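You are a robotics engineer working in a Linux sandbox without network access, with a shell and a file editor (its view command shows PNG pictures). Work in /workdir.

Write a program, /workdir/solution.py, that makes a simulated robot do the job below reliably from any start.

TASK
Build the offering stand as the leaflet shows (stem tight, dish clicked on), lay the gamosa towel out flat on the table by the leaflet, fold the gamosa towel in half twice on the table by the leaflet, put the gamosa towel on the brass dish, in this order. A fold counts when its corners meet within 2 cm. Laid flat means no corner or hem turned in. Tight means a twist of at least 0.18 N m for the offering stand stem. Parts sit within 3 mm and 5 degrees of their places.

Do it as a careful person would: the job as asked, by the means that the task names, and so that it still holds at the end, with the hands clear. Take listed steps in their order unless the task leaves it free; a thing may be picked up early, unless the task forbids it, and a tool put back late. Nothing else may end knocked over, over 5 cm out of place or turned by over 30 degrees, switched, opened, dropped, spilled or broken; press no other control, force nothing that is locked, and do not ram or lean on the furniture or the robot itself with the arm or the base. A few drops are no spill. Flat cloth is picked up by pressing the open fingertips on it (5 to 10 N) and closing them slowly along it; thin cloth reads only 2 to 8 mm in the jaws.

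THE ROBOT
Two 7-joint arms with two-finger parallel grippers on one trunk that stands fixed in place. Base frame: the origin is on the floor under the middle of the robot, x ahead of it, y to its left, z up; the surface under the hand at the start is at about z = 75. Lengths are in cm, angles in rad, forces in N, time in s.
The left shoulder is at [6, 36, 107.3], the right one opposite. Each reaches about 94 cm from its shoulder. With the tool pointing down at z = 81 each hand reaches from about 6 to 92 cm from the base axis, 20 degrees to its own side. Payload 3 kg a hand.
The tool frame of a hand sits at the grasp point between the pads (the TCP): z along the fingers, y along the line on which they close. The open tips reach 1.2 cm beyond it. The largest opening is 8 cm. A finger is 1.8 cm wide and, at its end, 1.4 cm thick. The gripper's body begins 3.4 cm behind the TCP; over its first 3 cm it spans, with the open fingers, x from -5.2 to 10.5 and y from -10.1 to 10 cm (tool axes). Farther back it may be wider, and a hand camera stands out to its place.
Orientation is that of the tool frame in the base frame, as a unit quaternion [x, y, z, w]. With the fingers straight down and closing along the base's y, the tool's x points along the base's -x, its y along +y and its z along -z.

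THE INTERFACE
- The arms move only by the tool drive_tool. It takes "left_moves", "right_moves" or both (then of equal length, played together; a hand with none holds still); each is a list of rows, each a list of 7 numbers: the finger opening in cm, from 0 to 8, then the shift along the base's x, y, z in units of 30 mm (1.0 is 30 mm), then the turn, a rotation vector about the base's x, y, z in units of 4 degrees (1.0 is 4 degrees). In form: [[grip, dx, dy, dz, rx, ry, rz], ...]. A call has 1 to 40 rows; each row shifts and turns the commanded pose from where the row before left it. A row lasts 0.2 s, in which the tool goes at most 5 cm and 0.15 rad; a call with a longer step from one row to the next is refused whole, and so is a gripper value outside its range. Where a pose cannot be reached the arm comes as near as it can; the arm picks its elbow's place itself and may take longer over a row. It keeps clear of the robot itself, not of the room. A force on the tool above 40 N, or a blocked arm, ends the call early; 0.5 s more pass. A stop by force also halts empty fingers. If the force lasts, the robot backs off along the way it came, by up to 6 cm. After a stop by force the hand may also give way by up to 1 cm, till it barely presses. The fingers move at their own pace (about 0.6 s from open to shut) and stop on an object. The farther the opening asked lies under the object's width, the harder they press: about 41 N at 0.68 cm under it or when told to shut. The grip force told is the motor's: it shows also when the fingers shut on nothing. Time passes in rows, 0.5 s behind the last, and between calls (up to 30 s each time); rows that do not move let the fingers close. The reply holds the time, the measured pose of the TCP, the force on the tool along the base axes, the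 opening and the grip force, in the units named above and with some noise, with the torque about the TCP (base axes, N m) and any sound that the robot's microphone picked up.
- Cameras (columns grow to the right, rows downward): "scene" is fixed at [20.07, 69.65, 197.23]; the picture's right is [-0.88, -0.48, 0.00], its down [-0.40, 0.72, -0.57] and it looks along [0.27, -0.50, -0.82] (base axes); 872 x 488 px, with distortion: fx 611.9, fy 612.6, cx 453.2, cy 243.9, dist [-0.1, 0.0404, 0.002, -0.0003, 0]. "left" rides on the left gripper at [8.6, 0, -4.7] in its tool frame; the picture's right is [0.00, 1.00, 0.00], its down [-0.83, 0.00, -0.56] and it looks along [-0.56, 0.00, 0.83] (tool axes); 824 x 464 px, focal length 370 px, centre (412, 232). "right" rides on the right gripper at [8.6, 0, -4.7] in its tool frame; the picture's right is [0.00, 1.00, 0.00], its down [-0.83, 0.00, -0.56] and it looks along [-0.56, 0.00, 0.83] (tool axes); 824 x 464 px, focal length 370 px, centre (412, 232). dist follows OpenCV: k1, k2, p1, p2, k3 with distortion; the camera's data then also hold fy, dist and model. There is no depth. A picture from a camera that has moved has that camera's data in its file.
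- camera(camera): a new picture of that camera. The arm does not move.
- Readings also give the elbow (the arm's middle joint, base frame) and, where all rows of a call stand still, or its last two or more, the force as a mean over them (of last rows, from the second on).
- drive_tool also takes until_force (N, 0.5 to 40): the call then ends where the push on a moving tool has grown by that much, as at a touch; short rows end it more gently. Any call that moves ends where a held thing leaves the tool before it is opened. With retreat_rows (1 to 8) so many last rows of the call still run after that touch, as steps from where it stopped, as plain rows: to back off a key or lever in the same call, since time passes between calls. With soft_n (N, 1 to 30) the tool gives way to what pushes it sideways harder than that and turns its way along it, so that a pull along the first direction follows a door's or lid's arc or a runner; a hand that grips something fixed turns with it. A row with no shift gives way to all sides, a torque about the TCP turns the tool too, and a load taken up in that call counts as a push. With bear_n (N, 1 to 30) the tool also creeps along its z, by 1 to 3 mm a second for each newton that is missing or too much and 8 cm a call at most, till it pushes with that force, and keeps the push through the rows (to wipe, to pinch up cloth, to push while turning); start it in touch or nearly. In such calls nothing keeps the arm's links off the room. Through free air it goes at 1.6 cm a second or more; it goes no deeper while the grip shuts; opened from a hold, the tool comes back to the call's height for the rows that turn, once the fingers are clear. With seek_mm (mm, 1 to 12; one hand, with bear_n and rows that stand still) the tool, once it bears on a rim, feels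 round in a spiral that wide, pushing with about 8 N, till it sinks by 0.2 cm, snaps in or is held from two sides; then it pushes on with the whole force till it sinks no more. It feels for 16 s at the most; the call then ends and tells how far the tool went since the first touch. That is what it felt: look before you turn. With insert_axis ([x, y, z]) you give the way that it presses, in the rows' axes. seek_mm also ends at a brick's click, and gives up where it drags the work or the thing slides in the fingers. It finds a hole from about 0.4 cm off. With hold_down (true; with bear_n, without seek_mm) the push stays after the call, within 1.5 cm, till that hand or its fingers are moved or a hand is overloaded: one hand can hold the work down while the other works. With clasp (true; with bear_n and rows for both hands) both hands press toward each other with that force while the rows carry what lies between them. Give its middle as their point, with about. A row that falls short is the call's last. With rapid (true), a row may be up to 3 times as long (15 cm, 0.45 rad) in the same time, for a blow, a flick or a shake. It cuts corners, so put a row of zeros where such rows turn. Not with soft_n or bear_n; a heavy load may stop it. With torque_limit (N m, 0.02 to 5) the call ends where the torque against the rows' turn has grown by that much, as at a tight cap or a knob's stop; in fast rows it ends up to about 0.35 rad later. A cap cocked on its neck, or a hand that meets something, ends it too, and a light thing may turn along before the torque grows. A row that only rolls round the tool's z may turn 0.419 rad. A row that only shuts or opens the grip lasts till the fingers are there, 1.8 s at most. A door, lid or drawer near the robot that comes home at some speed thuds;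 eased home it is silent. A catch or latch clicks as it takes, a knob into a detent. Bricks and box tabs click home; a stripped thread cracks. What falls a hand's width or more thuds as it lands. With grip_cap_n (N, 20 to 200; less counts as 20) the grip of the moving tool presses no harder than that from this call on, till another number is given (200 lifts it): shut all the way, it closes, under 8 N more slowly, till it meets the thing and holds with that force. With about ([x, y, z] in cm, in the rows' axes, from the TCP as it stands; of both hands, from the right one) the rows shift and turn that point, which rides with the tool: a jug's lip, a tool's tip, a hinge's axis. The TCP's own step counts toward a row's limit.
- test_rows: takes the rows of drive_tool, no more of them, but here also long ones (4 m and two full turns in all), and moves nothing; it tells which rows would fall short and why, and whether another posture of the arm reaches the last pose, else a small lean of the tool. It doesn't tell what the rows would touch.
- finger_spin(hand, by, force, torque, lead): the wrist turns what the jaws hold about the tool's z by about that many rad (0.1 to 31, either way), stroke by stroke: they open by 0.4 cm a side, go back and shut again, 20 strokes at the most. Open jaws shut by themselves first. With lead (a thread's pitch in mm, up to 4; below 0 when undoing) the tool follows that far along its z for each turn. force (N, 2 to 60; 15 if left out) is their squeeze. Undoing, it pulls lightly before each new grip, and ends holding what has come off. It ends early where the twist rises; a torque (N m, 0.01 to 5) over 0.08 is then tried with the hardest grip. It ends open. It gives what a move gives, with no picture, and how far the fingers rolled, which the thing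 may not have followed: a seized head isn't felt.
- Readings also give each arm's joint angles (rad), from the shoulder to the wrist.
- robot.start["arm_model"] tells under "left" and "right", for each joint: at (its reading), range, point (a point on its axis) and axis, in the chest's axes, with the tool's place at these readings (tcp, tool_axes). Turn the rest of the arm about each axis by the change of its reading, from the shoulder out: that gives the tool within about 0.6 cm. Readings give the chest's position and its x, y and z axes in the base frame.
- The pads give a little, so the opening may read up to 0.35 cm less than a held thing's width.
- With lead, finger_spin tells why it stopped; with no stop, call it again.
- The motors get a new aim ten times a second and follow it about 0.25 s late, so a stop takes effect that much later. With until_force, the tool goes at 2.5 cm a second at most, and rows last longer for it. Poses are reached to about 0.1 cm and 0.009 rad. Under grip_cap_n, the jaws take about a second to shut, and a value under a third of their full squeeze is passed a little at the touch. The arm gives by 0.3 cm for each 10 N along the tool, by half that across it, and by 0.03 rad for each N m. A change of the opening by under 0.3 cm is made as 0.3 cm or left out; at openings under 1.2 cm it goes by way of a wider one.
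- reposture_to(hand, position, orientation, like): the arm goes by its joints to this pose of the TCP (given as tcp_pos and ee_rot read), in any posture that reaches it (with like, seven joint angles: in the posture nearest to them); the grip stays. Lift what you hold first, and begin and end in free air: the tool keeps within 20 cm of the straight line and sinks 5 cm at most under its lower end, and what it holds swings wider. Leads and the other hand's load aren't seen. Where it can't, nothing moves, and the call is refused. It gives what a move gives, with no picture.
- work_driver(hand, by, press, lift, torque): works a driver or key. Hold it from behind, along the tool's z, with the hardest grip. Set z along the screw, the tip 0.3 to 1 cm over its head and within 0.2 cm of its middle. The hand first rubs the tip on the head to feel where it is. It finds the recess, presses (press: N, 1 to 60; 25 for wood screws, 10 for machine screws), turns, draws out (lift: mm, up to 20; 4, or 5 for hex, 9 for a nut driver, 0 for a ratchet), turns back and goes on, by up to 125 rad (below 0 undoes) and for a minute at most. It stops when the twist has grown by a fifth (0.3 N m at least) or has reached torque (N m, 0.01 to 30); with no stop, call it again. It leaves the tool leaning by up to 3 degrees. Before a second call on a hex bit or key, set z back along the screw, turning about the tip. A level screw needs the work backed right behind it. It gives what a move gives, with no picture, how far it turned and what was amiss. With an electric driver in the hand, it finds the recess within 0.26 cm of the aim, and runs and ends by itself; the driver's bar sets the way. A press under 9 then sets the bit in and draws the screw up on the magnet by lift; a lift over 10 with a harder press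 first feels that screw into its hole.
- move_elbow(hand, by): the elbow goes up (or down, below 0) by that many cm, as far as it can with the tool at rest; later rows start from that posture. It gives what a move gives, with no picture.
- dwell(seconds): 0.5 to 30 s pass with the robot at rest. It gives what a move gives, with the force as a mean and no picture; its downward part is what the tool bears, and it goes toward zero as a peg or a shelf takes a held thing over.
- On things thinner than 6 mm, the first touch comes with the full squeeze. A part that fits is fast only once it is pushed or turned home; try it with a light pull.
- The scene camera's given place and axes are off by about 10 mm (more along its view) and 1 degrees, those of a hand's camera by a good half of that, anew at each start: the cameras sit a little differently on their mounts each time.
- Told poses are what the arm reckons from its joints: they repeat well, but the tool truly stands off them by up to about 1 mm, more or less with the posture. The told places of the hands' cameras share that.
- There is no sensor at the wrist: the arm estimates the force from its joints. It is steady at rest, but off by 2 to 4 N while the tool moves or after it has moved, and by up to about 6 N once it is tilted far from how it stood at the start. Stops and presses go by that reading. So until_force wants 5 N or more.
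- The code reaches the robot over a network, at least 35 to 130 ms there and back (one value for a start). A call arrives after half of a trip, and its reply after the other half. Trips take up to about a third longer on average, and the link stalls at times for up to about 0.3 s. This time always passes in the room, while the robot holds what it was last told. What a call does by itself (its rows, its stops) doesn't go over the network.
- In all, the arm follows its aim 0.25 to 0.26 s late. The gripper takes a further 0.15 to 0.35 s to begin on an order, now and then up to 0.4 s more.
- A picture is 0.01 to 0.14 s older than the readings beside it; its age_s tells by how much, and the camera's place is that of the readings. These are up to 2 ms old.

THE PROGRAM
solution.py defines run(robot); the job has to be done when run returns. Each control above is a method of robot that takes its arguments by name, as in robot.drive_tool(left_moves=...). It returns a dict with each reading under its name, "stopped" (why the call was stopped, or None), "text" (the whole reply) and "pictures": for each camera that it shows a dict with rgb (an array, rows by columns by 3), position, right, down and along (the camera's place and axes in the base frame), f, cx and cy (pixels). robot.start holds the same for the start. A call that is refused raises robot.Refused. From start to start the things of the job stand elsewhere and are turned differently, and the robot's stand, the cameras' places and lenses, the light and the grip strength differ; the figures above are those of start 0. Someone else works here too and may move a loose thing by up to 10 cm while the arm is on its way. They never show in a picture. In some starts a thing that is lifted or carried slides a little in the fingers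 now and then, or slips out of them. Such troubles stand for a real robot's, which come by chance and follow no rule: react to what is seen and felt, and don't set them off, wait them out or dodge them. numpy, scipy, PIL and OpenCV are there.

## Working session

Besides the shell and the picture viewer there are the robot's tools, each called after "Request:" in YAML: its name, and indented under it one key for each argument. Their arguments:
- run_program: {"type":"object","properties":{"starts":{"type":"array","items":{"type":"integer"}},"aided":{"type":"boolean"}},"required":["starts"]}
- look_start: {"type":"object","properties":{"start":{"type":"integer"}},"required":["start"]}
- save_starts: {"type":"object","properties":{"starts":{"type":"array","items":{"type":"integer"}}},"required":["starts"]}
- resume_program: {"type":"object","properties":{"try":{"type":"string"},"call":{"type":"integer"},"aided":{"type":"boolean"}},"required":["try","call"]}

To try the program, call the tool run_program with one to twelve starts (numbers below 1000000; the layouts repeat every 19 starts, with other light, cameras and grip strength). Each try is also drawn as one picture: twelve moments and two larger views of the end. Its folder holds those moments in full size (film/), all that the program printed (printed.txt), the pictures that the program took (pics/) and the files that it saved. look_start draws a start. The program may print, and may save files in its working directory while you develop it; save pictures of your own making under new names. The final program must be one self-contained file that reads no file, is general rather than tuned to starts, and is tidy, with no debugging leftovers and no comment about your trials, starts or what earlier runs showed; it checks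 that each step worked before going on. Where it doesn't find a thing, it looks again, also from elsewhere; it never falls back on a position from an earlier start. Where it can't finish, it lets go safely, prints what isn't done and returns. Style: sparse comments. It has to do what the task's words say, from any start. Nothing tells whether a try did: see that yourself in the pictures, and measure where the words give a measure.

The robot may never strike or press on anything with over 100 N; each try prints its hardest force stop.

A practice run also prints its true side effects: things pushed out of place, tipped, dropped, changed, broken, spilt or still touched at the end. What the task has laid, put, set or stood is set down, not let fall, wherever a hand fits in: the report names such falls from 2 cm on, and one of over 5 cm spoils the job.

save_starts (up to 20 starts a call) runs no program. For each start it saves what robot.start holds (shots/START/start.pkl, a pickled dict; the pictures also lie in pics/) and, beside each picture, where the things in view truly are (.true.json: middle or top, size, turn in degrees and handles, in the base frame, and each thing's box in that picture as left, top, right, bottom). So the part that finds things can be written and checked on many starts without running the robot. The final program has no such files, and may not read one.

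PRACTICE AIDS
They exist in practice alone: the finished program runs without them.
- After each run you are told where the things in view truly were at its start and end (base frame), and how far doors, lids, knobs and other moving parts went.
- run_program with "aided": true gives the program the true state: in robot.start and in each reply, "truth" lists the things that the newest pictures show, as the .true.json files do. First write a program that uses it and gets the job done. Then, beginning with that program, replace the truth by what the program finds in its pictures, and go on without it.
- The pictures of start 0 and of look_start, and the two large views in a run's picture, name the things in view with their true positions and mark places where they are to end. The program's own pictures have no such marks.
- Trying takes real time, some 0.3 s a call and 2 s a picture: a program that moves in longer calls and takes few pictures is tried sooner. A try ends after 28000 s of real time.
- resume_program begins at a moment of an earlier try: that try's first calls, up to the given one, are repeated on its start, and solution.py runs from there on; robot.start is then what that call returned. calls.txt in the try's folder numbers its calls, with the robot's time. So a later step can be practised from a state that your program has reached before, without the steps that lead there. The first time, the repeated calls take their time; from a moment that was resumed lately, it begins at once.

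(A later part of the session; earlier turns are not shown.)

```bash
cd /workdir/dev; cat src/g_towel.py | head -420
```

```text
def gaze(hand, place, height, yaw=0.0):
    """A picture of a place on the table from above, or from as far out as the arm reaches."""
    for back in range(0, 40, 3):
        pose = viewpoint(at(place - back * heading(yaw), TABLE + height), yaw, rad(10) + math.atan2(back, height))
        if hand.stretch(pose) < 68:
            break
    hand.grip = 8
    hand.move(*hand.way_to(pose, 0))
    return hand.look()


class Towel:
    """Lays the towel flat with a long hem toward the robot, folds it twice and puts it on the dish."""
    LENGTH, WIDTH = 41.2, 26.3
    DISH_FLOOR = 91.55
    DOUBLED, PACKET = np.array([20.6, 26.3]), np.array([20.6, 13.2])
    FLAP, SLANT = 4.1, rad(44)

    def __init__(self, rig, dish):
        self.rig, self.dish = rig, dish
        self.left, self.right = rig.hands
        self.middle = np.array([max(16.5, self.left.shoulder[0] + 42), min(17, self.right.shoulder[1] + 74)])
        self.tolerance = 1.8

    def go(self, hand, *way, **options):
        return hand.move(*(hand.reaching(pose) for pose in way), **options)

    def together(self, pairs, **options):
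        """Moves both hands through pairs of poses, raised where a leaning gripper would graze the table."""
        ways = {hand: [] for hand in self.rig.hands}
        for pair in pairs:
            points = np.vstack([hand_points(pose, 0) for pose in pair.values()])
            lowest = points[points[:, 0] > -1, 2].min()
            for hand, pose in pair.items():
                ways[hand].append(pose.moved(UP * max(TABLE + 0.4 - lowest, 0)))
        self.rig.move(ways, **options)
        self.holding(*ways)

    def carry(self, middles, span, **options):
        """Moves the hands side by side along a way of their middle, their cameras turned outward."""
        self.together([{hand: hand.reaching(Pose(middle + [0, hand.side * span / 2, 0], -hand.side * rad(45)), 70, least=23)
                        for hand in self.rig.hands} for middle in np.array(middles)], **options)

    def in_line(self, middle, apart):
        """Poses for the left hand beyond the right one, which leans back to keep the wrists apart."""
        out = unit(apart)
        far = self.left.reaching(Pose(middle + at(apart, 0) / 2, angle_of(out)), 70, out)
        near = self.right.reaching(Pose(middle - at(apart, 0) / 2, far.yaw, far.lean + rad(14) * out), 70.5)
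        return {self.left: far, self.right: near}

    def holding(self, *hands):
        if min(hand.gap for hand in hands) < 0.08:
            raise Trouble('the cloth is not in the fingers')

    def pinch(self, poses):
        """Presses open fingertips on the cloth under their poses and closes them along it; tells whether that held."""
        for hand, pose in poses.items():
            hand.grip = 4.4
            hand.move(pose, step=2.5)
            hand.settle(pose)
            hand.touch(-6 * UP, force=6, step=0.4)
            hand.grip = 0
        with suppress(Bump):
            self.rig.drive({hand: [[grip] + [0.0] * 6 for grip in (4.4, 4.4, 4.4, 4.4, 3.3, 2.3, 1.3, 0.0, 0.0)] for hand in poses}, bear_n=7)
        with suppress(Trouble):
            self.rig.move({hand: [hand.pose.moved(2.5 * UP)] for hand in poses}, step=1)
        return all(hand.gap > 0.08 for hand in poses)

    def fits(self, hand, pose):
        """Whether a hand can work under a pose: within reach, on the table and clear of the leaflet and the dish."""
        pose = pose.level(TABLE + TIP)
        points = hand_points(pose, 5)
        return (pose.pos[0] > 2.5 and abs(pose.pos[1]) < HALF_WIDTH - 2.5 and 20 < hand.stretch(pose) < 71 and norm(pose.lean) < rad(32)
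                and (points[:, 0] < LEAFLET - 1 + 0.3 * (points[:, 2] - TABLE)).all()
                and np.linalg.norm(points[:, :2] - self.dish, axis=1).min() > 17.5)

    def square_on(self, hand, spot, yaw):
        """A pose with both fingertips on the table at a spot; any lean for the reach is across their line."""
        return hand.reaching(Pose(at(spot, TABLE + TIP), yaw), 70.5, heading(yaw) * np.sign(math.cos(yaw - hand.bearing(spot))))

    def over(self, hand, corner, inset=3.5, height=6):
        spot = corner.tip + inset * corner.inward
        easy = hand.easy_yaw(spot)
        return self.square_on(hand, spot, easy + np.clip(wrap(angle_of(corner.inward) - easy), -rad(158), rad(158))).level(TABLE + height)

    def pinch_corner(self, hand, corner):
        for inset in (3.5, 3.7, 4.0, 4.4):
            hand.grip, above = 8, self.over(hand, corner, inset, 16)
            self.go(hand, *([above.moved([0, 5 * hand.side, 8])] if hand.pos[2] > 97 else [hand.pose.level(max(hand.pos[2], 84))]), above)
            corner = Sheet(hand.look(), corner.tip - 12, corner.tip + 12).again(corner)
            if corner.curled:
                hand.grip = 3
                hand.move(self.over(hand, corner, 5.6), self.over(hand, corner, 5.6, 2.1), self.over(hand, corner, inset - 0.5, 2.1), step=1)
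            if self.pinch({hand: self.over(hand, corner, inset, 2.1 if corner.curled else 5)}):
                return
        raise Trouble('the corner was not caught')

    def trail(self, yaw):
        """Lets the towel hang from the left hand and draws it out along the table."""
        left, x = self.left, 15
        self.go(left, left.pose.level(max(left.pos[2], 104)), Pose((x, 6, 124), yaw), Pose((x, -3, 124), yaw), step=3)
        self.rig.call('dwell', seconds=1)
        self.go(left, *(Pose((x, y, z), yaw) for y, z in ((2, 117), (21, 103), (39, 95))), step=2)
        self.holding(left)

    def turn_out(self, sheet):
        """Lifts the trailing end and lays it away from the robot, which brings the side of the long hem on top."""
        left, right = self.left.pos, self.right
        away = np.linalg.norm(sheet.cloth - left[:2], axis=1)
        end = sheet.cloth[abs(away - away.max() + 4) < 0.5].mean(0)
        poses = [self.square_on(right, end, yaw) for yaw in np.linspace(angle_of(left[:2] - end), right.bearing(end), 5)]
        if not self.pinch({right: min(poses, key=lambda pose: max(norm(pose.lean), rad(15))).level(TABLE + 6)}):
            return
        start = Pose(left + unit(np.array([9, end[1], 101]) - left) * (norm(right.pos - left) - 2), rad(90))
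        self.go(right, start, step=2.5)
        if right.touch(unit(start.pos - left) * (42.5 - norm(start.pos - left)), force=6, step=0.4):
            right.move(right.pose.moved(unit(left - right.pos)))
        span = norm(right.pos - left)
        self.holding(*self.rig.hands)
        self.go(right, *(Pose((x, left[1] - math.sqrt(span ** 2 - (x - left[0]) ** 2 - (z - left[2]) ** 2), z), rad(90))
                         for x, z in ((7, 98), (14, 91), (21, 84), (26, 79.5))), step=1.5)
        right.open(7)
        right.move(right.pose.level(96))

    def second_corner(self):
        """Takes the corner at the other end of the long hem that the left hand holds."""
        for yaw in (0, 30, -30):
            self.trail(rad(yaw))
            for turns_left in (2, 1, 0):
                sheet = Sheet(gaze(self.right, np.array([16, 13]), 34, rad(70)))
                for corner in sheet.corners() + sheet.curled_corners(self.left.pos[:2], -1):
                    toward = self.left.pos - at(corner.tip, TABLE)
                    if corner.side < 0 and 26 < norm(toward) < 37 and corner.hem @ unit(toward[:2]) > 0.7:
                        with suppress(Trouble):
                            return self.pinch_corner(self.right, corner)
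                        break
                else:
                    if turns_left:
                        self.turn_out(sheet)
                        continue
                break
            self.retire(self.right)
        raise Trouble('no second corner showed')

    def tauten(self, most):
        """Draws the hands apart in small steps till the cloth between them is just taut."""
        left, right = self.left, self.right
        apart, pulls = unit(left.pos - right.pos), []
        while norm(left.pos - right.pos) < most and not (pulls and pulls[-1] > pulls[0] + 4.5):
            step = {hand: self.rig.row(0, hand.pose, hand.pose.moved(hand.side * 0.25 * apart)) for hand in self.rig.hands}
            self.rig.drive({hand: [row] for hand, row in step.items()})
            pulls.append((right.force - left.force) @ apart / 2)
            self.holding(left, right)
        return norm(left.pos - right.pos)

    def let_go(self, grip=7.0):
        """Opens both hands at once, in the air, so that the pleats spring flat."""
        for hand in self.rig.hands:
            hand.grip = grip
        self.rig.drive({hand: [[grip] + [0.0] * 6] * 2 for hand in self.rig.hands})

    def withdraw(self):
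        self.rig.move({hand: [hand.pose.level(86), hand.reaching(hand.pose.moved([0, 3 if hand.side > 0 else -12, 0]).level(104), 70)]
                       for hand in self.rig.hands})
        self.right.park()

    def drag(self, strokes, grip, turn=0.0):
        """Presses fingertips on the cloth and draws it along; each hand has a start and an end on the table."""
        ways = {}
        for hand, (start, end) in strokes.items():
            poses = [self.square_on(hand, spot, hand.bearing(end) + part * turn) for spot, part in ((start, -0.5), (end, 0.5))]
            lean = max(norm(pose.lean) for pose in poses)
            ways[hand] = [Pose(pose.pos, pose.yaw, lean * heading(pose.yaw)) for pose in poses]
            hand.grip = grip
        self.rig.move({hand: [hand.reaching(pose, 70.5) for pose in hand.way_to(first.level(TABLE + 3.5), 83)] for hand, (first, _) in ways.items()})
        for hand in ways:
            hand.touch(-4 * UP, force=6, step=0.4)
        self.rig.move({hand: [last.level(hand.pos[2])] for hand, (_, last) in ways.items()}, step=0.6, turn=0.04, bear_n=7)

    def lay(self):
        """Lays the towel down till the held hem is past the table's edge, where its pleats fall open, and slides it back."""
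        hands, y = self.rig.hands, self.middle[1] + 1
        far = next((x for x in np.arange(34.5, 24, -1.5)
                    if all(norm(hand.reaching(Pose((x, y + 19 * hand.side, 101), 0), 70).lean) < rad(44) for hand in hands)), 24)
        self.carry([(self.middle[0], y + 2, 106)], min(norm(self.left.pos - self.right.pos) - 2, 33), step=2.5)
        span = self.tauten(39) - 0.6
        self.carry([(far - 1.5, y, 104), (far, y, 101.3)], span, step=2)
        self.rig.call('dwell', seconds=1)
        self.carry([(far - part * (far + 4), y, z) for part, z in ((0.2, 99.3), (0.84, 80.5), (1, 78.5))], span, step=1.5)
        self.let_go()
        self.drag({hand: (np.array([12.5, y + 14 * hand.side]), self.middle + [8, 1 + 14.3 * hand.side]) for hand in hands}, 4.4)
        self.withdraw()

    def smooth(self, tips):
        """Presses the two near corners flat and draws the hem between them straight."""
        along = unit(tips[0] - tips[1])
        pull = (self.LENGTH - norm(tips[0] - tips[1])) / 2 + 0.5
        spots = {hand: tip - 2.3 * (left_of(along) + hand.side * along) for hand, tip in zip(self.rig.hands, tips)}
        self.drag({hand: (spot, spot + hand.side * pull * along) for hand, spot in spots.items()}, 0)
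        self.withdraw()

    def drop_off(self, *hands):
        """Sets down what the hands hold, away from the table's edges."""
        middle = np.mean([hand.pos for hand in hands], 0)
        shift = at(np.clip(middle[:2], (12, 4), (22, 32)), 80) - middle
        self.rig.move({hand: [hand.reaching(Pose(hand.pos + shift * [1, 1, down], hand.pose.yaw)) for down in (0.5, 1)] for hand in hands}, step=2)
        self.let_go()

    def take_anywhere(self, hand, sheet, level, usable):
        """Pinches the towel as far out as is usable."""
        spots = sheet.points[cv2.erode(sheet.mask.astype(np.uint8), disc(5)) > 0][::30]
        poses = [Pose(at(spot, level + 8), hand.easy_yaw(spot) + rad(45) * hand.side) for spot in spots]
        poses = sorted(filter(usable, poses), key=lambda pose: -norm(pose.pos[:2] - sheet.cloth.mean(0)))
        for pose in poses[:40:10]:
            self.go(hand, *hand.way_to(pose, level + 14))
            if self.pinch({hand: pose}):
                return True
        return False

    def fetch(self):
        """Brings the towel back from the dish or from the right side of the table."""
        hand = self.right
        self.left.park()
        view = gaze(hand, self.dish + [-6, 8], 50)
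        if not (self.take_anywhere(hand, Sheet(view, self.dish - 17, self.dish + 17, self.DISH_FLOOR + 0.4), self.DISH_FLOOR,
                                   lambda pose: norm(pose.pos[:2] - self.dish) < 9.5)
                or self.take_anywhere(hand, Sheet(view, (-2, -HALF_WIDTH), (LEAFLET, 20)), TABLE, lambda pose: self.fits(hand, pose))):
            raise Trouble('the towel was not found within reach')
        self.go(hand, hand.pose.level(hand.pos[2] + 22), Pose((15, 8, 112), 0), step=2)
        self.drop_off(hand)
        hand.park()

    def shuffle(self, sheet, corners):
        """Draws the towel out anew, so that other corners may show."""
        if corners:
            self.pinch_corner(self.left, corners[0])
        elif not self.take_anywhere(self.left, sheet, TABLE, lambda pose: self.fits(self.left, pose)):
            return self.fetch()
        self.trail(rad(70))
        self.drop_off(self.left)

    def unfurl(self, sheet, corners, afresh):
        """Takes the two corners of a long hem and lays the towel out by them, if a corner offers itself."""
        lefts, rights = ([corner for corner in corners + sheet.hem_corners((1, 0)) if corner.side == hand.side and self.fits(hand, self.over(hand, corner))]
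                         for hand in self.rig.hands)
        pairs = [(a, b) for a in lefts for b in rights if 28 < a.tip[1] - b.tip[1] < 44
                 and min(a.hem @ unit(b.tip - a.tip), b.hem @ unit(a.tip - b.tip)) > 0.8]
        if pairs and not afresh:
            for hand, corner in zip(self.rig.hands, pairs[0]):
                self.pinch_corner(hand, corner)
        elif lefts:
            self.pinch_corner(self.left, max(lefts, key=lambda corner: corner.tip[0]) if pairs else lefts[0])
            self.second_corner()
        else:
            return self.shuffle(sheet, [corner for corner in corners if self.fits(self.left, self.over(self.left, corner))])
        self.lay()

    def flat_tips(self, sheet, corners):
        """The four tips from near left round to far left, if the towel lies flat with a long hem toward the robot."""
        quad = [corner for direction in ((-1, 1), (-1, -1), (1, -1), (1, 1)) for corner in corners
                if norm(corner.tip - sheet.tip(direction)) < 1.5]
        if len(quad) == 4:
            tips, inner = (np.array([corner.tip + inset * corner.inward for corner in quad]) for inset in (0, 2))
            sides = np.roll(tips, -1, 0) - tips
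            if ((abs(np.linalg.norm(sides, axis=1) - [self.LENGTH, self.WIDTH] * 2) < [3.5, 1.5, 1.5, 1.5]).all() and abs(sides[0, 0]) < 6
                    and sheet.amount(sheet.mask, np.linspace(inner, np.roll(inner, -1, 0), 40)).min() > 0.5):
                return list(tips)

    def spread(self):
        smoothed = False
        for attempt in range(1, 15):
            try:
                sheet = Sheet(gaze(self.left, self.middle, 46))
                corners = sheet.corners()
                tips = self.flat_tips(sheet, corners)
                miss = self.LENGTH - norm(tips[0] - tips[1]) if tips else math.inf
                if miss < (1.2 if smoothed else 0.5):
                    return sheet, tips
                smoothed = bool(tips) and not smoothed
                if smoothed:
                    self.smooth(tips)
                else:
                    self.unfurl(sheet, corners, attempt % 4 == 0)
            except Trouble as trouble:
                print(f'Could not lay the towel flat: {trouble}.')
                self.recover()
        raise Stuck('lay the towel flat')

    def recover(self):
        holders = [hand for hand in self.rig.hands if hand.grip == 0 and hand.gap > 0.08]
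        self.retire(*(hand for hand in self.rig.hands if hand not in holders))
        with suppress(Trouble):
            if self.right in holders and norm(self.right.pos[:2] - self.dish) < 14:
                self.go(self.right, Pose(at(self.dish, self.DISH_FLOOR + 4), self.right.pose.yaw), step=2)
            elif holders and max(hand.pos[2] for hand in holders) > TABLE + 6:
                self.drop_off(*holders)
        self.let_go()
        self.retire(*holders)

    def retire(self, *hands):
        """Takes empty hands up and apart, out from under the table's edge first, and parks them."""
        for hand in hands:
            hand.grip, pose = 6, hand.pose
            if pose.pos[2] < 100:
                with suppress(Trouble):
                    back = pose.moved([-3 * (pose.pos[0] < 1), 0, 0])
                    hand.move(back, back.moved([0, 3 * hand.side, 0]).level(max(pose.pos[2] + 3, 85)), step=2)
        for hand in hands:
            with suppress(Trouble):
                hand.park()

    def check(self, tips, what):
        miss = max(norm(a - b) for a, b in itertools.combinations(tips, 2))
        if miss > self.tolerance:
            raise Trouble(f'the corners {what} are {miss:.1f} cm apart')

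    def fold_across(self, sheet, tips):
        """Lifts the towel by the middles of its long hems, so that the halves hang together, and drags it down again.

        The drag ends low over the table, which draws the upper layer level with the lower one.
        """
        left, right = self.rig.hands
        across = unit(tips[2] + tips[3] - tips[0] - tips[1])
        near, far = sheet.hem_middle(tips[:2], across), sheet.hem_middle(tips[2:], -across)
        middle = (near + far) / 2
        poses = self.in_line(at(middle, TABLE + 4), far - near - 5.6 * across)
        self.go(left, poses[left].moved([0, 18, 0]).level(108))
        right.bias += at(near - Sheet(gaze(right, near - [0, 4], 34)).hem_middle(tips[:2], across), 0)
        self.go(right, poses[right].moved([0, -15, 0]).level(105))
        self.rig.move({hand: [hand.reaching(pose.moved([0, 8 * hand.side, 3]))] for hand, pose in poses.items()})
        if not self.pinch(poses):
            raise Trouble('the middle of the towel was not caught')
        apart = (left.pos - right.pos)[:2]
        x, square = self.middle[0], np.array([norm(apart), 0])
        self.together([self.in_line(at(middle, 98), apart), self.in_line((x, -5, 98), square)], step=1.2)
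        self.rig.call('dwell', seconds=1)
        self.together([self.in_line((x, y, z), square) for y, z in
                       ((-4, 95.5), (3, 92), (11, 86), (18.5, 81), (22, 77.2), (24, 76.8), (22.5, 79.5))], step=1.2)
        self.let_go(4)
        self.withdraw()
        return np.array([x, 14])

    def pair(self, sheet, hem, end):
        """Checks a corner of the first fold; a hidden layer is as much shorter as the top one is longer."""
        outer, top = sheet.stack(hem, end)
        hidden = 2 * max((sheet.edge(top + 3 * end, hem) - outer) @ hem - 20.5, 0) * ((top - outer) @ hem < 0.5)
        self.check([top, outer + hidden * hem], 'of the first fold')

    def folded(self, hand, middle, size, level=TABLE):
        """The top corner of the folded towel about a place, and the picture's map of it."""
        sheet = Sheet(gaze(hand, middle - [2, 3], level - TABLE + 17 + 0.7 * size[1]), middle - 19, middle + 19, level + 0.3)
        return sheet.top_corner((1, 0) if level == TABLE else (1, 1)), sheet

    def draw_out(self, corner):
        """Draws the doubled towel round till its near corners stand out over the table's edge."""
        for _ in range(3):
            turn = rad(60) - angle_of(corner.hem)
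            spin, arm = turned(UP * turn)[:2, :2], 8 * corner.hem + 16 * corner.end
            goal = np.array([-4, corner.tip[1]])
            self.drag({self.left: (corner.tip + arm, goal + spin @ arm)}, 8, turn)
            self.left.move(self.left.pose.moved(6 * UP))
            corner, sheet = self.folded(self.left, goal + spin @ (corner.middle(self.DOUBLED) - corner.tip), self.DOUBLED)
            if -5 < corner.tip[0] < -3.2:
                return corner, sheet
        raise Trouble('the towel did not slide to the edge')

    def push_out(self, corner):
        """Pushes the packet by its long crease, turning it, till its corners stand out over the table's edge."""
        hand, size = self.left, self.PACKET
        for _ in range(4):
            middle, behind, turn = corner.middle(size), corner.end, rad(60) - angle_of(corner.hem)
            spin = turned(UP * turn)[:2, :2]
            way = heading(angle_of(behind) + turn / 2)
            shift = -way * max((middle + spin @ (corner.tip - middle))[0] + 4.5, 0) / way[0]
            lever = (size @ size / 14 * turn - size[1] / 2 * shift @ left_of(spin @ behind + behind) / 2) / (norm(shift) + 0.1)
            finger = middle + size[1] / 2 * behind + np.clip(lever, -5.5, 5.5) * left_of(behind)
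            start = Pose(at(finger + 2.5 * behind, TABLE + 3), angle_of(behind))
            hand.grip = 6
            self.go(hand, *hand.way_to(start, 83))
            hand.touch(-3 * UP)
            z = hand.pos[2] + 0.2
            self.go(hand, start.level(z), start.to(at(finger + 0.5 * behind, z)),
                    Pose(at(middle + shift + spin @ (finger - middle), z), start.yaw + turn), step=0.5, turn=0.04)
            hand.move(hand.pose.moved(at(behind, 6)))
            corner, _ = self.folded(hand, middle + shift, size)
            if corner.tip[0] < -3.5:
                return corner
        raise Trouble('the packet did not slide to the edge')

    def clamp(self, spot, pointing, least):
        """Takes overhanging corners by their faces: the lower finger comes under them and lifts them against the upper one."""
        hand = self.right
        under = Pose(at(spot, TABLE - 0.3), pointing + rad(90), heading(pointing) * self.SLANT)
        back = at(-4.5 * heading(pointing), 0)
        hand.grip = 7.5
        hand.move(under.moved([5, -6, 24]), under.moved(back + 8 * UP))
        hand.move(under.moved(back), under, under.moved(3 * UP), step=0.8)
        hand.open(0)
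        hand.stay(2)
        if hand.gap < least:
            raise Trouble('not all layers are in the fingers')

    def scoop(self, edge, inward):
        """Takes a hem with the left hand: the inner finger pins it while the outer one comes in from the bare table."""
        def pose(gap):
            return Pose(at(edge + inward * (self.FLAP - gap / 2), TABLE + 3), angle_of(inward) - math.pi / 2,
                        inward * (0.01 + 0.15 / (max(gap, 1.3) + 1.4)))

        hand, gaps = self.left, (*np.linspace(self.FLAP + 0.4, 1.3, 4).tolist(), 0.0)
        hand.grip, start = gaps[0], pose(gaps[0])
        self.go(hand, start.moved([0, 6, 12]), start.moved(3 * UP))
        hand.settle(start)
        hand.touch(-3 * UP)
        for before, gap in zip(gaps, gaps[1:]):
            half = self.rig.row(gap, pose(before), pose(before).toward(pose(gap), 0.5))
            with suppress(Trouble):
                self.rig.drive({hand: [half] * 2 + [[gap] + [0.0] * 6] * (1 if gap else 3)}, bear_n=8)
        hand.grip = 0
```

```bash
cd /workdir/dev; cat src/g_towel.py | tail -n +421; cat src/h_run.py
```

```text
        hand.move(hand.pose.moved(2 * UP), step=1)

    def take_hem(self, middle):
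        """Takes the near hem of the doubled towel, the right hand at its corners and the left one at the crease."""
        corner, sheet = self.folded(self.left, middle, self.DOUBLED)
        for end in (corner.end, -corner.end):
            self.pair(sheet, corner.hem, end)
        corner, sheet = self.draw_out(corner)
        edge = sheet.edge(corner.tip + 17.4 * corner.hem + 3 * corner.end, -corner.end)
        self.go(self.left, Pose(at(edge + [0, 14], 100), rad(-90)))
        self.clamp(corner.tip + 2.4 * corner.hem + 2.4 * corner.end, angle_of(corner.end), 0.17)
        self.scoop(edge, corner.end)
        return corner

    def sling(self, stations, span, **options):
        """Moves the held hem through stations: the right fingertips' place, the heading of the hem and the slope of the cloth."""
        pairs = []
        for place, angle, slope in stations:
            hem, ahead, slope = heading(rad(angle)), heading(rad(angle - 90)), rad(slope)
            near = self.right.reaching(Pose(place, rad(angle), ahead * np.clip(slope, 0, self.SLANT)), 70)
            far = place + at(span * hem, 0) + 0.4 * at(ahead * math.sin(slope), -math.cos(slope))
            far = self.left.reaching(Pose(far, rad(angle - 180)), 70)
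            pairs.append({hand: pose.moved(-TIP * pose.rot[:, 2]) for hand, pose in ((self.right, near), (self.left, far))})
        self.together(pairs, **options)

    def fold_along(self, middle):
        """Lifts the doubled towel by its near hem, drags the far half into its place and brings the hem back onto it."""
        left, right = self.rig.hands
        corner = self.take_hem(middle)
        y, span, angle = 3, (left.pos - right.pos)[:2] @ corner.hem, math.degrees(angle_of(corner.hem))
        self.sling([(at(right.pos[:2] + 3 * corner.end, 86), angle, 40), ((3, y + 1, 97), 75, 15), ((1.5, y, 101.5), 90, 0)], span, step=1.5)
        self.rig.call('dwell', seconds=1)
        self.sling([((x, y, z), 90, slope) for x, z, slope in ((2.5, 98.5, 0), (9, 94, -15), (17, 87, -40), (23, 79.5, -70), (25.5, 76.4, -85),
                                                               (28, 76.2, -90), (25.5, 80, -60), (19, 84, 0))], span, step=1.2)
        lower = Sheet(right.look(), (0.5, y - 12), (16, y + 4), TABLE + 0.25).stack(np.array([0, 1]), np.array([1, 0]))
        goal = np.mean(lower, 0) + [2.8, 1.6]
        self.sling([(at(goal + [4, 0], 81.5), 90, 55), (at(goal, 78.5), 90, 80)], span, step=1)
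        left.grip, right.grip = 7, 3
        self.rig.drive({hand: [[hand.grip] + [0.0] * 6] * 2 for hand in self.rig.hands})
        right.move(right.pose.moved([-4, 0, 1.5]), step=1)
        self.withdraw()
        corner, _ = self.folded(left, lower[0] + [6.6, 10.3], self.PACKET)
        self.check([*lower, corner.tip], 'of the second fold')
        return corner

    def offer(self, corner):
        """Takes the packet by its corners and draws it over the rim onto the dish."""
        hand = self.right
        corner = self.push_out(corner)
        self.left.park()
        inward = unit(3.6 * corner.hem + 2.6 * corner.end)
        self.clamp(corner.tip + inward * min((-0.3 - corner.tip[0]) / inward[0], 4.6), rad(45), 0.36)
        start, (x, y) = hand.pose, self.dish
        self.go(hand, start.moved([2, 2, 7]), Pose((11, start.pos[1] + 4, 101), start.yaw),
                Pose((x, y + 26, 113), math.pi), step=1.5, turn=0.1)
        self.holding(hand)
        self.go(hand, *(Pose((x, y + ahead, z), math.pi, (0, rad(lean)))
                        for ahead, z, lean in ((12, 110, 0), (2, 103, 10), (-6.7, 95.5, 20))), step=1.2)
        self.holding(hand)
        hand.open(4)
        hand.move(hand.pose.moved([0, -3, 4]), hand.pose.level(106), step=1.5)
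        corner, sheet = self.folded(hand, self.dish, self.PACKET, self.DISH_FLOOR)
        self.check(sheet.stack(corner.hem, corner.end), 'on the dish')
        if norm(corner.middle(self.PACKET) - self.dish) > 6:
            raise Trouble('the packet is not in the middle of the dish')

    def serve(self):
        """Folds are undone and made anew if their corners miss, with more patience at first than later."""
        for self.tolerance in (1.8, 1.9, 2.0, 2.5, 4.0):
            try:
                return self.offer(self.fold_along(self.fold_across(*self.spread())))
            except Trouble as trouble:
                print(f'Starting over with the towel: {trouble}.')
                self.recover()
        raise Stuck('fold the towel and put it on the dish')


def run(robot):
    rig = Rig(robot)
    try:
        views = persist('find the table', lambda: survey(rig), lambda: [hand.park() for hand in rig.hands], 3)
        stand = Stand(rig)
        stand.build(views)
        rig.right.park()
        Towel(rig, stand.dish.place).serve()
    except (Stuck, Trouble) as step:
        print(f'Not done: {step}, and what follows it.')
    for hand in rig.hands:
        with suppress(Trouble):
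            hand.open(8)
            hand.park()
```

```bash
cd /workdir/dev; cat x_scan.py; echo ------; cat x_hook.py; echo ------; cat x_tow.py; echo -----; cat x_full.py; echo ----; cat sub.py
```

```text
import re
np.set_printoptions(precision=1, suppress=True)
def run(robot):
    rig = Rig(robot); survey(rig)
    for h in rig.hands: h.park()
    print(rig.origin[:2].round())
    real = dict(rig.state); yaws = [h.yaw for h in rig.hands]; t = Towel(rig, np.array([24., -29.5])); L, R = rig.hands
    cur = {h: h.pose for h in rig.hands}; home = dict(cur); way = []; true_can = Rig.call
    Hand.pose = property(lambda h: cur[h]); Hand.pos = property(lambda h: cur[h].pos); Hand.rot = property(lambda h: cur[h].rot); Hand.gap = 0.5
    def move(self, ways, *a, **k):
        import inspect
        by = [f.function for f in inspect.stack()[1:6] if f.function not in ('move', 'go', 'together', 'carry', 'sling', '<listcomp>')][0]
        for goals in zip(*ways.values()):
            new = dict(cur); new.update(zip(ways, goals))
            if any(norm(new[h].pos - cur[h].pos) > 1.2 or abs(new[h].yaw - cur[h].yaw) > .1 for h in cur):
                n = max(math.ceil(max(abs(new[h].yaw - cur[h].yaw) + norm(new[h].lean - cur[h].lean) for h in cur) / 1.3), 1)
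                for i in range(n): way.append((by, {h: cur[h].toward(new[h], (i + 1) / n) for h in cur}))
            cur.update(new)
        return {'stopped': None}
    Rig.move = move; Rig.drive = lambda *a, **k: {'stopped': None}
    Hand.touch = lambda h, shift, **k: h.move(h.pose.level(TABLE + TIP)); Hand.look = lambda h: None
    Hand.park = lambda h: h.move(home[h]); Rig.call = lambda s, c, **k: true_can(s, c, **k) if c == 'test_rows' else None
    Towel.check = Towel.pair = lambda *a: None; Towel.tauten = lambda *a: 37
    class Fake:
        def __init__(s, *a): pass
        def hem_middle(s, tips, inward): return np.mean(tips, 0)
        def edge(s, p, d): return p + 3 * d
        def stack(s, *a): return np.array([4.2, .5]), np.array([4.5, 1.])
    globals()['Sheet'] = Fake
    C = lambda x, y, a: Corner(np.array([x, y]), heading(rad(a)), heading(rad(a - 90)))
    def folded(self, hand, middle, size, level=TABLE):
        gaze(hand, middle - [2, 3], level - TABLE + 17 + 0.7 * size[1]); return seq.pop(0), Fake()
    Towel.folded = folded
    def test(name, f):
        cur.update(home); way.clear()
        try: f()
        except Trouble as e: print(name, 'trouble', e)
        ws = way[:40]; prev = [home] + [w for _, w in ws]
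        try: text = true_can(rig, 'test_rows', **{h.name + '_moves': [rig.row(8, a[h], b[h]) for a, b in zip(prev, prev[1:])] for h in rig.hands})['text']
        except Trouble as e: text = 'fall short ' + str(e)
        if 'fall short' not in text: return print(name, 'ok', len(way), end='; ')
        rows = sorted({int(n) for n in re.findall(r'\(row (\d+):', text)})
        print('\n' + name, re.sub(r'; short by|\(1 is at the shoulder\)|the arm would', '', ' '.join(re.findall(r'(?:left|right)[^\n]*\(row[^\n]*', text)) or text)[:330],
              [(n, ws[n - 1][0], ws[n - 1][1][L].pos, ws[n - 1][1][R].pos) for n in rows[:2]])
    mx, my = t.middle; tips = [t.middle + v for v in ((-13.1, 20.6), (-13.1, -20.6), (13.1, -20.6), (13.1, 20.6))]
    def lay():
        L.move(t.over(L, Corner(tips[0], -heading(rad(90)), heading(0))).level(95)); R.move(t.over(R, Corner(tips[1], heading(rad(90)), heading(0))).level(95)); t.lay()
    test('lay', lay); test('smooth', lambda: (gaze(L, t.middle, 46), t.smooth(tips)))
    test('across', lambda: (gaze(L, t.middle, 46), t.fold_across(Fake(), tips)))
    seq = [C(mx - 12.8, 5, 90), C(-4, 5, 60), C(4.2, 0, 92)]
    test('along', lambda: t.fold_along(np.array([mx, 14])))
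    seq[:] = [C(-4.4, 5, 63), C(23, -41, 112)]
    test('offer', lambda: t.offer(C(4.2, 0, 92)))
    SCAN(locals())
def SCAN(v):
    t, R, test = v['t'], v['R'], v['test']
    for y in (7.5,):
        for az in (15, 30, 60, 75):
            def f():
                t.clamp(np.array([-.3, y]), rad(az), 0); s = R.pose
                t.go(R, s.moved([2, 2, 7]), Pose((11, s.pos[1] + 4, 101), s.yaw), Pose((24, -3.5, 113), math.pi))
            test('az%d' % az, f)
------
import re, pickle as _pk, time as _tm
np.set_printoptions(precision=2, suppress=True, linewidth=200)
T0 = _tm.time(); SPENT = {}; CAP = [55]; LOG = []; TRUTH = {}; _look = Hand.look; _call = Rig.call; CALLS = [0]
def _c(self, control, **kw):
    CALLS[0] += 1
    if _tm.time() - T0 > CAP[0] * 60: print('CAP'); raise SystemExit
    t0 = _tm.time(); r = _call(self, control, **kw); e = SPENT.setdefault(control, [0, 0]); e[0] += 1; e[1] += _tm.time() - t0
    if r.get('truth'):
        for t in r['truth']:
            if 'centre' in t or t['name'] not in TRUTH: TRUTH[t['name']] = t
    return r
Rig.call = _c
def true(rig, name, key='centre'):
    return rig.local([t for n, t in TRUTH.items() if n.endswith(name)][0][key])
def _l(self):
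    v = _look(self); rig = self.rig
    import inspect
    tr = {n: {k: (rig.local(x) if k in ('centre', 'own_corners') else x) for k, x in t.items()} for n, t in TRUTH.items()}
    LOG.append(dict(call=CALLS[0], hand=self.name, png=cv2.imencode('.png', v.raw)[1], view={k: x for k, x in v.__dict__.items() if k not in ('raw', 'rgb')}, pos=self.pos, rot=self.rot, grip=self.grip, truth=tr,
                    by=[f.function for f in inspect.stack()[1:4]], frame=(rig.origin, rig.axes)))
    return v
Hand.look = _l
def dump(rig):
    out = []
    for e in LOG:
        v = e['view']; h = getattr(rig, e['hand'])
        out.append(dict(e, balance=h.balance, mount=h.mount))
    _pk.dump(out, open('log.pkl', 'wb'))
VERB = [1]
def watch(owner, name, show):
    f = getattr(owner, name) if not isinstance(owner, dict) else owner[name]
    def g(*a, **k):
        r = f(*a, **k)
        if VERB[0]:
            s = show(r, *a, **k)
            if s: print(s, end=' ')
        return r
    owner.__setitem__(name, g) if isinstance(owner, dict) else setattr(owner, name, g)
_drive = Rig.drive
def _d(self, rows, **o):
    try: return _drive(self, rows, **o)
    except Trouble as t:
        print('\n  !call', CALLS[0], t, [(h.name[0], h.pos.round(1).tolist(), h.gap) for h in rows], re.findall(r'[^\n]*out of reach[^\n]*', self.state['text'])); raise
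Rig.drive = _d
RIG = []
------
def corners_true(rig):
    return true(rig, 'towel', 'own_corners')
def tw(rig, tag=''):
    rig.call('camera', camera='scene')
    if 'gamosa towel' not in TRUTH: return
    t = TRUTH['gamosa towel']; k = corners_true(rig)
    d = np.linalg.norm(k[:, None] - k[None], axis=2); d2 = np.linalg.norm(k[:, None, :2] - k[None, :, :2], axis=2)
    x = ' SPREAD %.1f/%.1f' % (d2.max(), d.max()) if d.max() < 9 else ' PAIRS %.1f %.1f' % tuple(np.sort(d[np.triu_indices(4, 1)])[:2]) if np.sort(d[np.triu_indices(4, 1)])[1] < 5 else ''
    print('\n W%d' % CALLS[0], _tm.strftime('%M'), tag, str(k.round(1).tolist()).replace(', ', ',').replace('],[', ' ').strip('[]'), t['lies_open'], t['top_z'], x, end=' '); return k
watch(Sheet, 'corners', lambda r, *a: '<' + ' '.join('%.1f,%.1f%s%.1f' % (*c.tip, '?RL'[c.side], c.score) for c in r) + '>')
watch(Sheet, 'stack', lambda r, *a: 'out%.1f,%.1f top%.1f,%.1f' % (*r[0], *r[1]))
for name in ('turn_out', 'lay', 'fold_across', 'push_out', 'offer', 'drop_off'):
    watch(Towel, name, lambda r, t, *a, name=name: tw(t.rig, name) is None and '')
watch(Towel, 'pinch', lambda r, t, hs: 'p' + '/'.join('%.2f' % h.gap for h in hs))
watch(Sheet, 'top_corner', lambda r, *a: 'tc%.1f,%.1f@%.0f:%.1f' % (*r.tip, math.degrees(angle_of(r.hem)), r.score))
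watch(Towel, 'clamp', lambda r, t, *a: 'c%.2f' % t.right.gap)
_chk = Towel.check
def _check(self, tips, what):
    print('chk%.1f' % max(norm(a - b) for a, b in itertools.combinations(tips, 2)), end=' ')
    if 'second' in what: tw(self.rig, 'packet')
    return _chk(self, tips, what)
Towel.check = _check
watch(Sheet, 'curled_corners', lambda r, *a: r and 'curl%.1f,%.1f:%.1f' % (*r[0].tip, r[0].score))
def _held(r, t, *a):
    t.rig.call('camera', camera='scene'); k = corners_true(t.rig); p = t.right.pos + TIP * t.right.rot[:, 2]
    return 'l%.2f A%s D%s' % (t.left.gap, *(((k[i] - p) @ t.right.rot)[::2].round(1) for i in np.argsort(np.linalg.norm(k - p, axis=1))[:2]))
watch(Towel, 'scoop', _held)
-----
RIG = []
_run = run; _R = Rig.__init__
def _ri(self, robot): _R(self, robot); RIG[:] = [self]
Rig.__init__ = _ri
def spent(): return 'real %d cpu %d %s robot %d' % (_tm.time() - T0, _tm.process_time(), ' '.join('%s %d/%ds' % (k[:6], *v) for k, v in SPENT.items()), RIG[0].state.get('clock', 0))
watch(Stand, 'build', lambda r, s, *a: 'STATE %d %s %s' % (CALLS[0], {'dish': s.dish.place.round(2).tolist()}, spent()))
def run(robot):
    try: _run(robot)
    except SystemExit: pass
    finally: dump(RIG[0]); print('\nEND', spent())
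----
import re
def sub(name, new, s):
    m=re.search(r'    def %s\(.*?(?=\n    def |\n\n\n|\Z)'%name, s, re.S); assert m, name
    return s[:m.start()]+new.strip('\n')+'\n'+s[m.end():] if new else s[:m.start()]+s[m.end()+1:]
def rep(s, a, b):
    assert s.count(a) == 1, (s.count(a), a)
    return s.replace(a, b)
```

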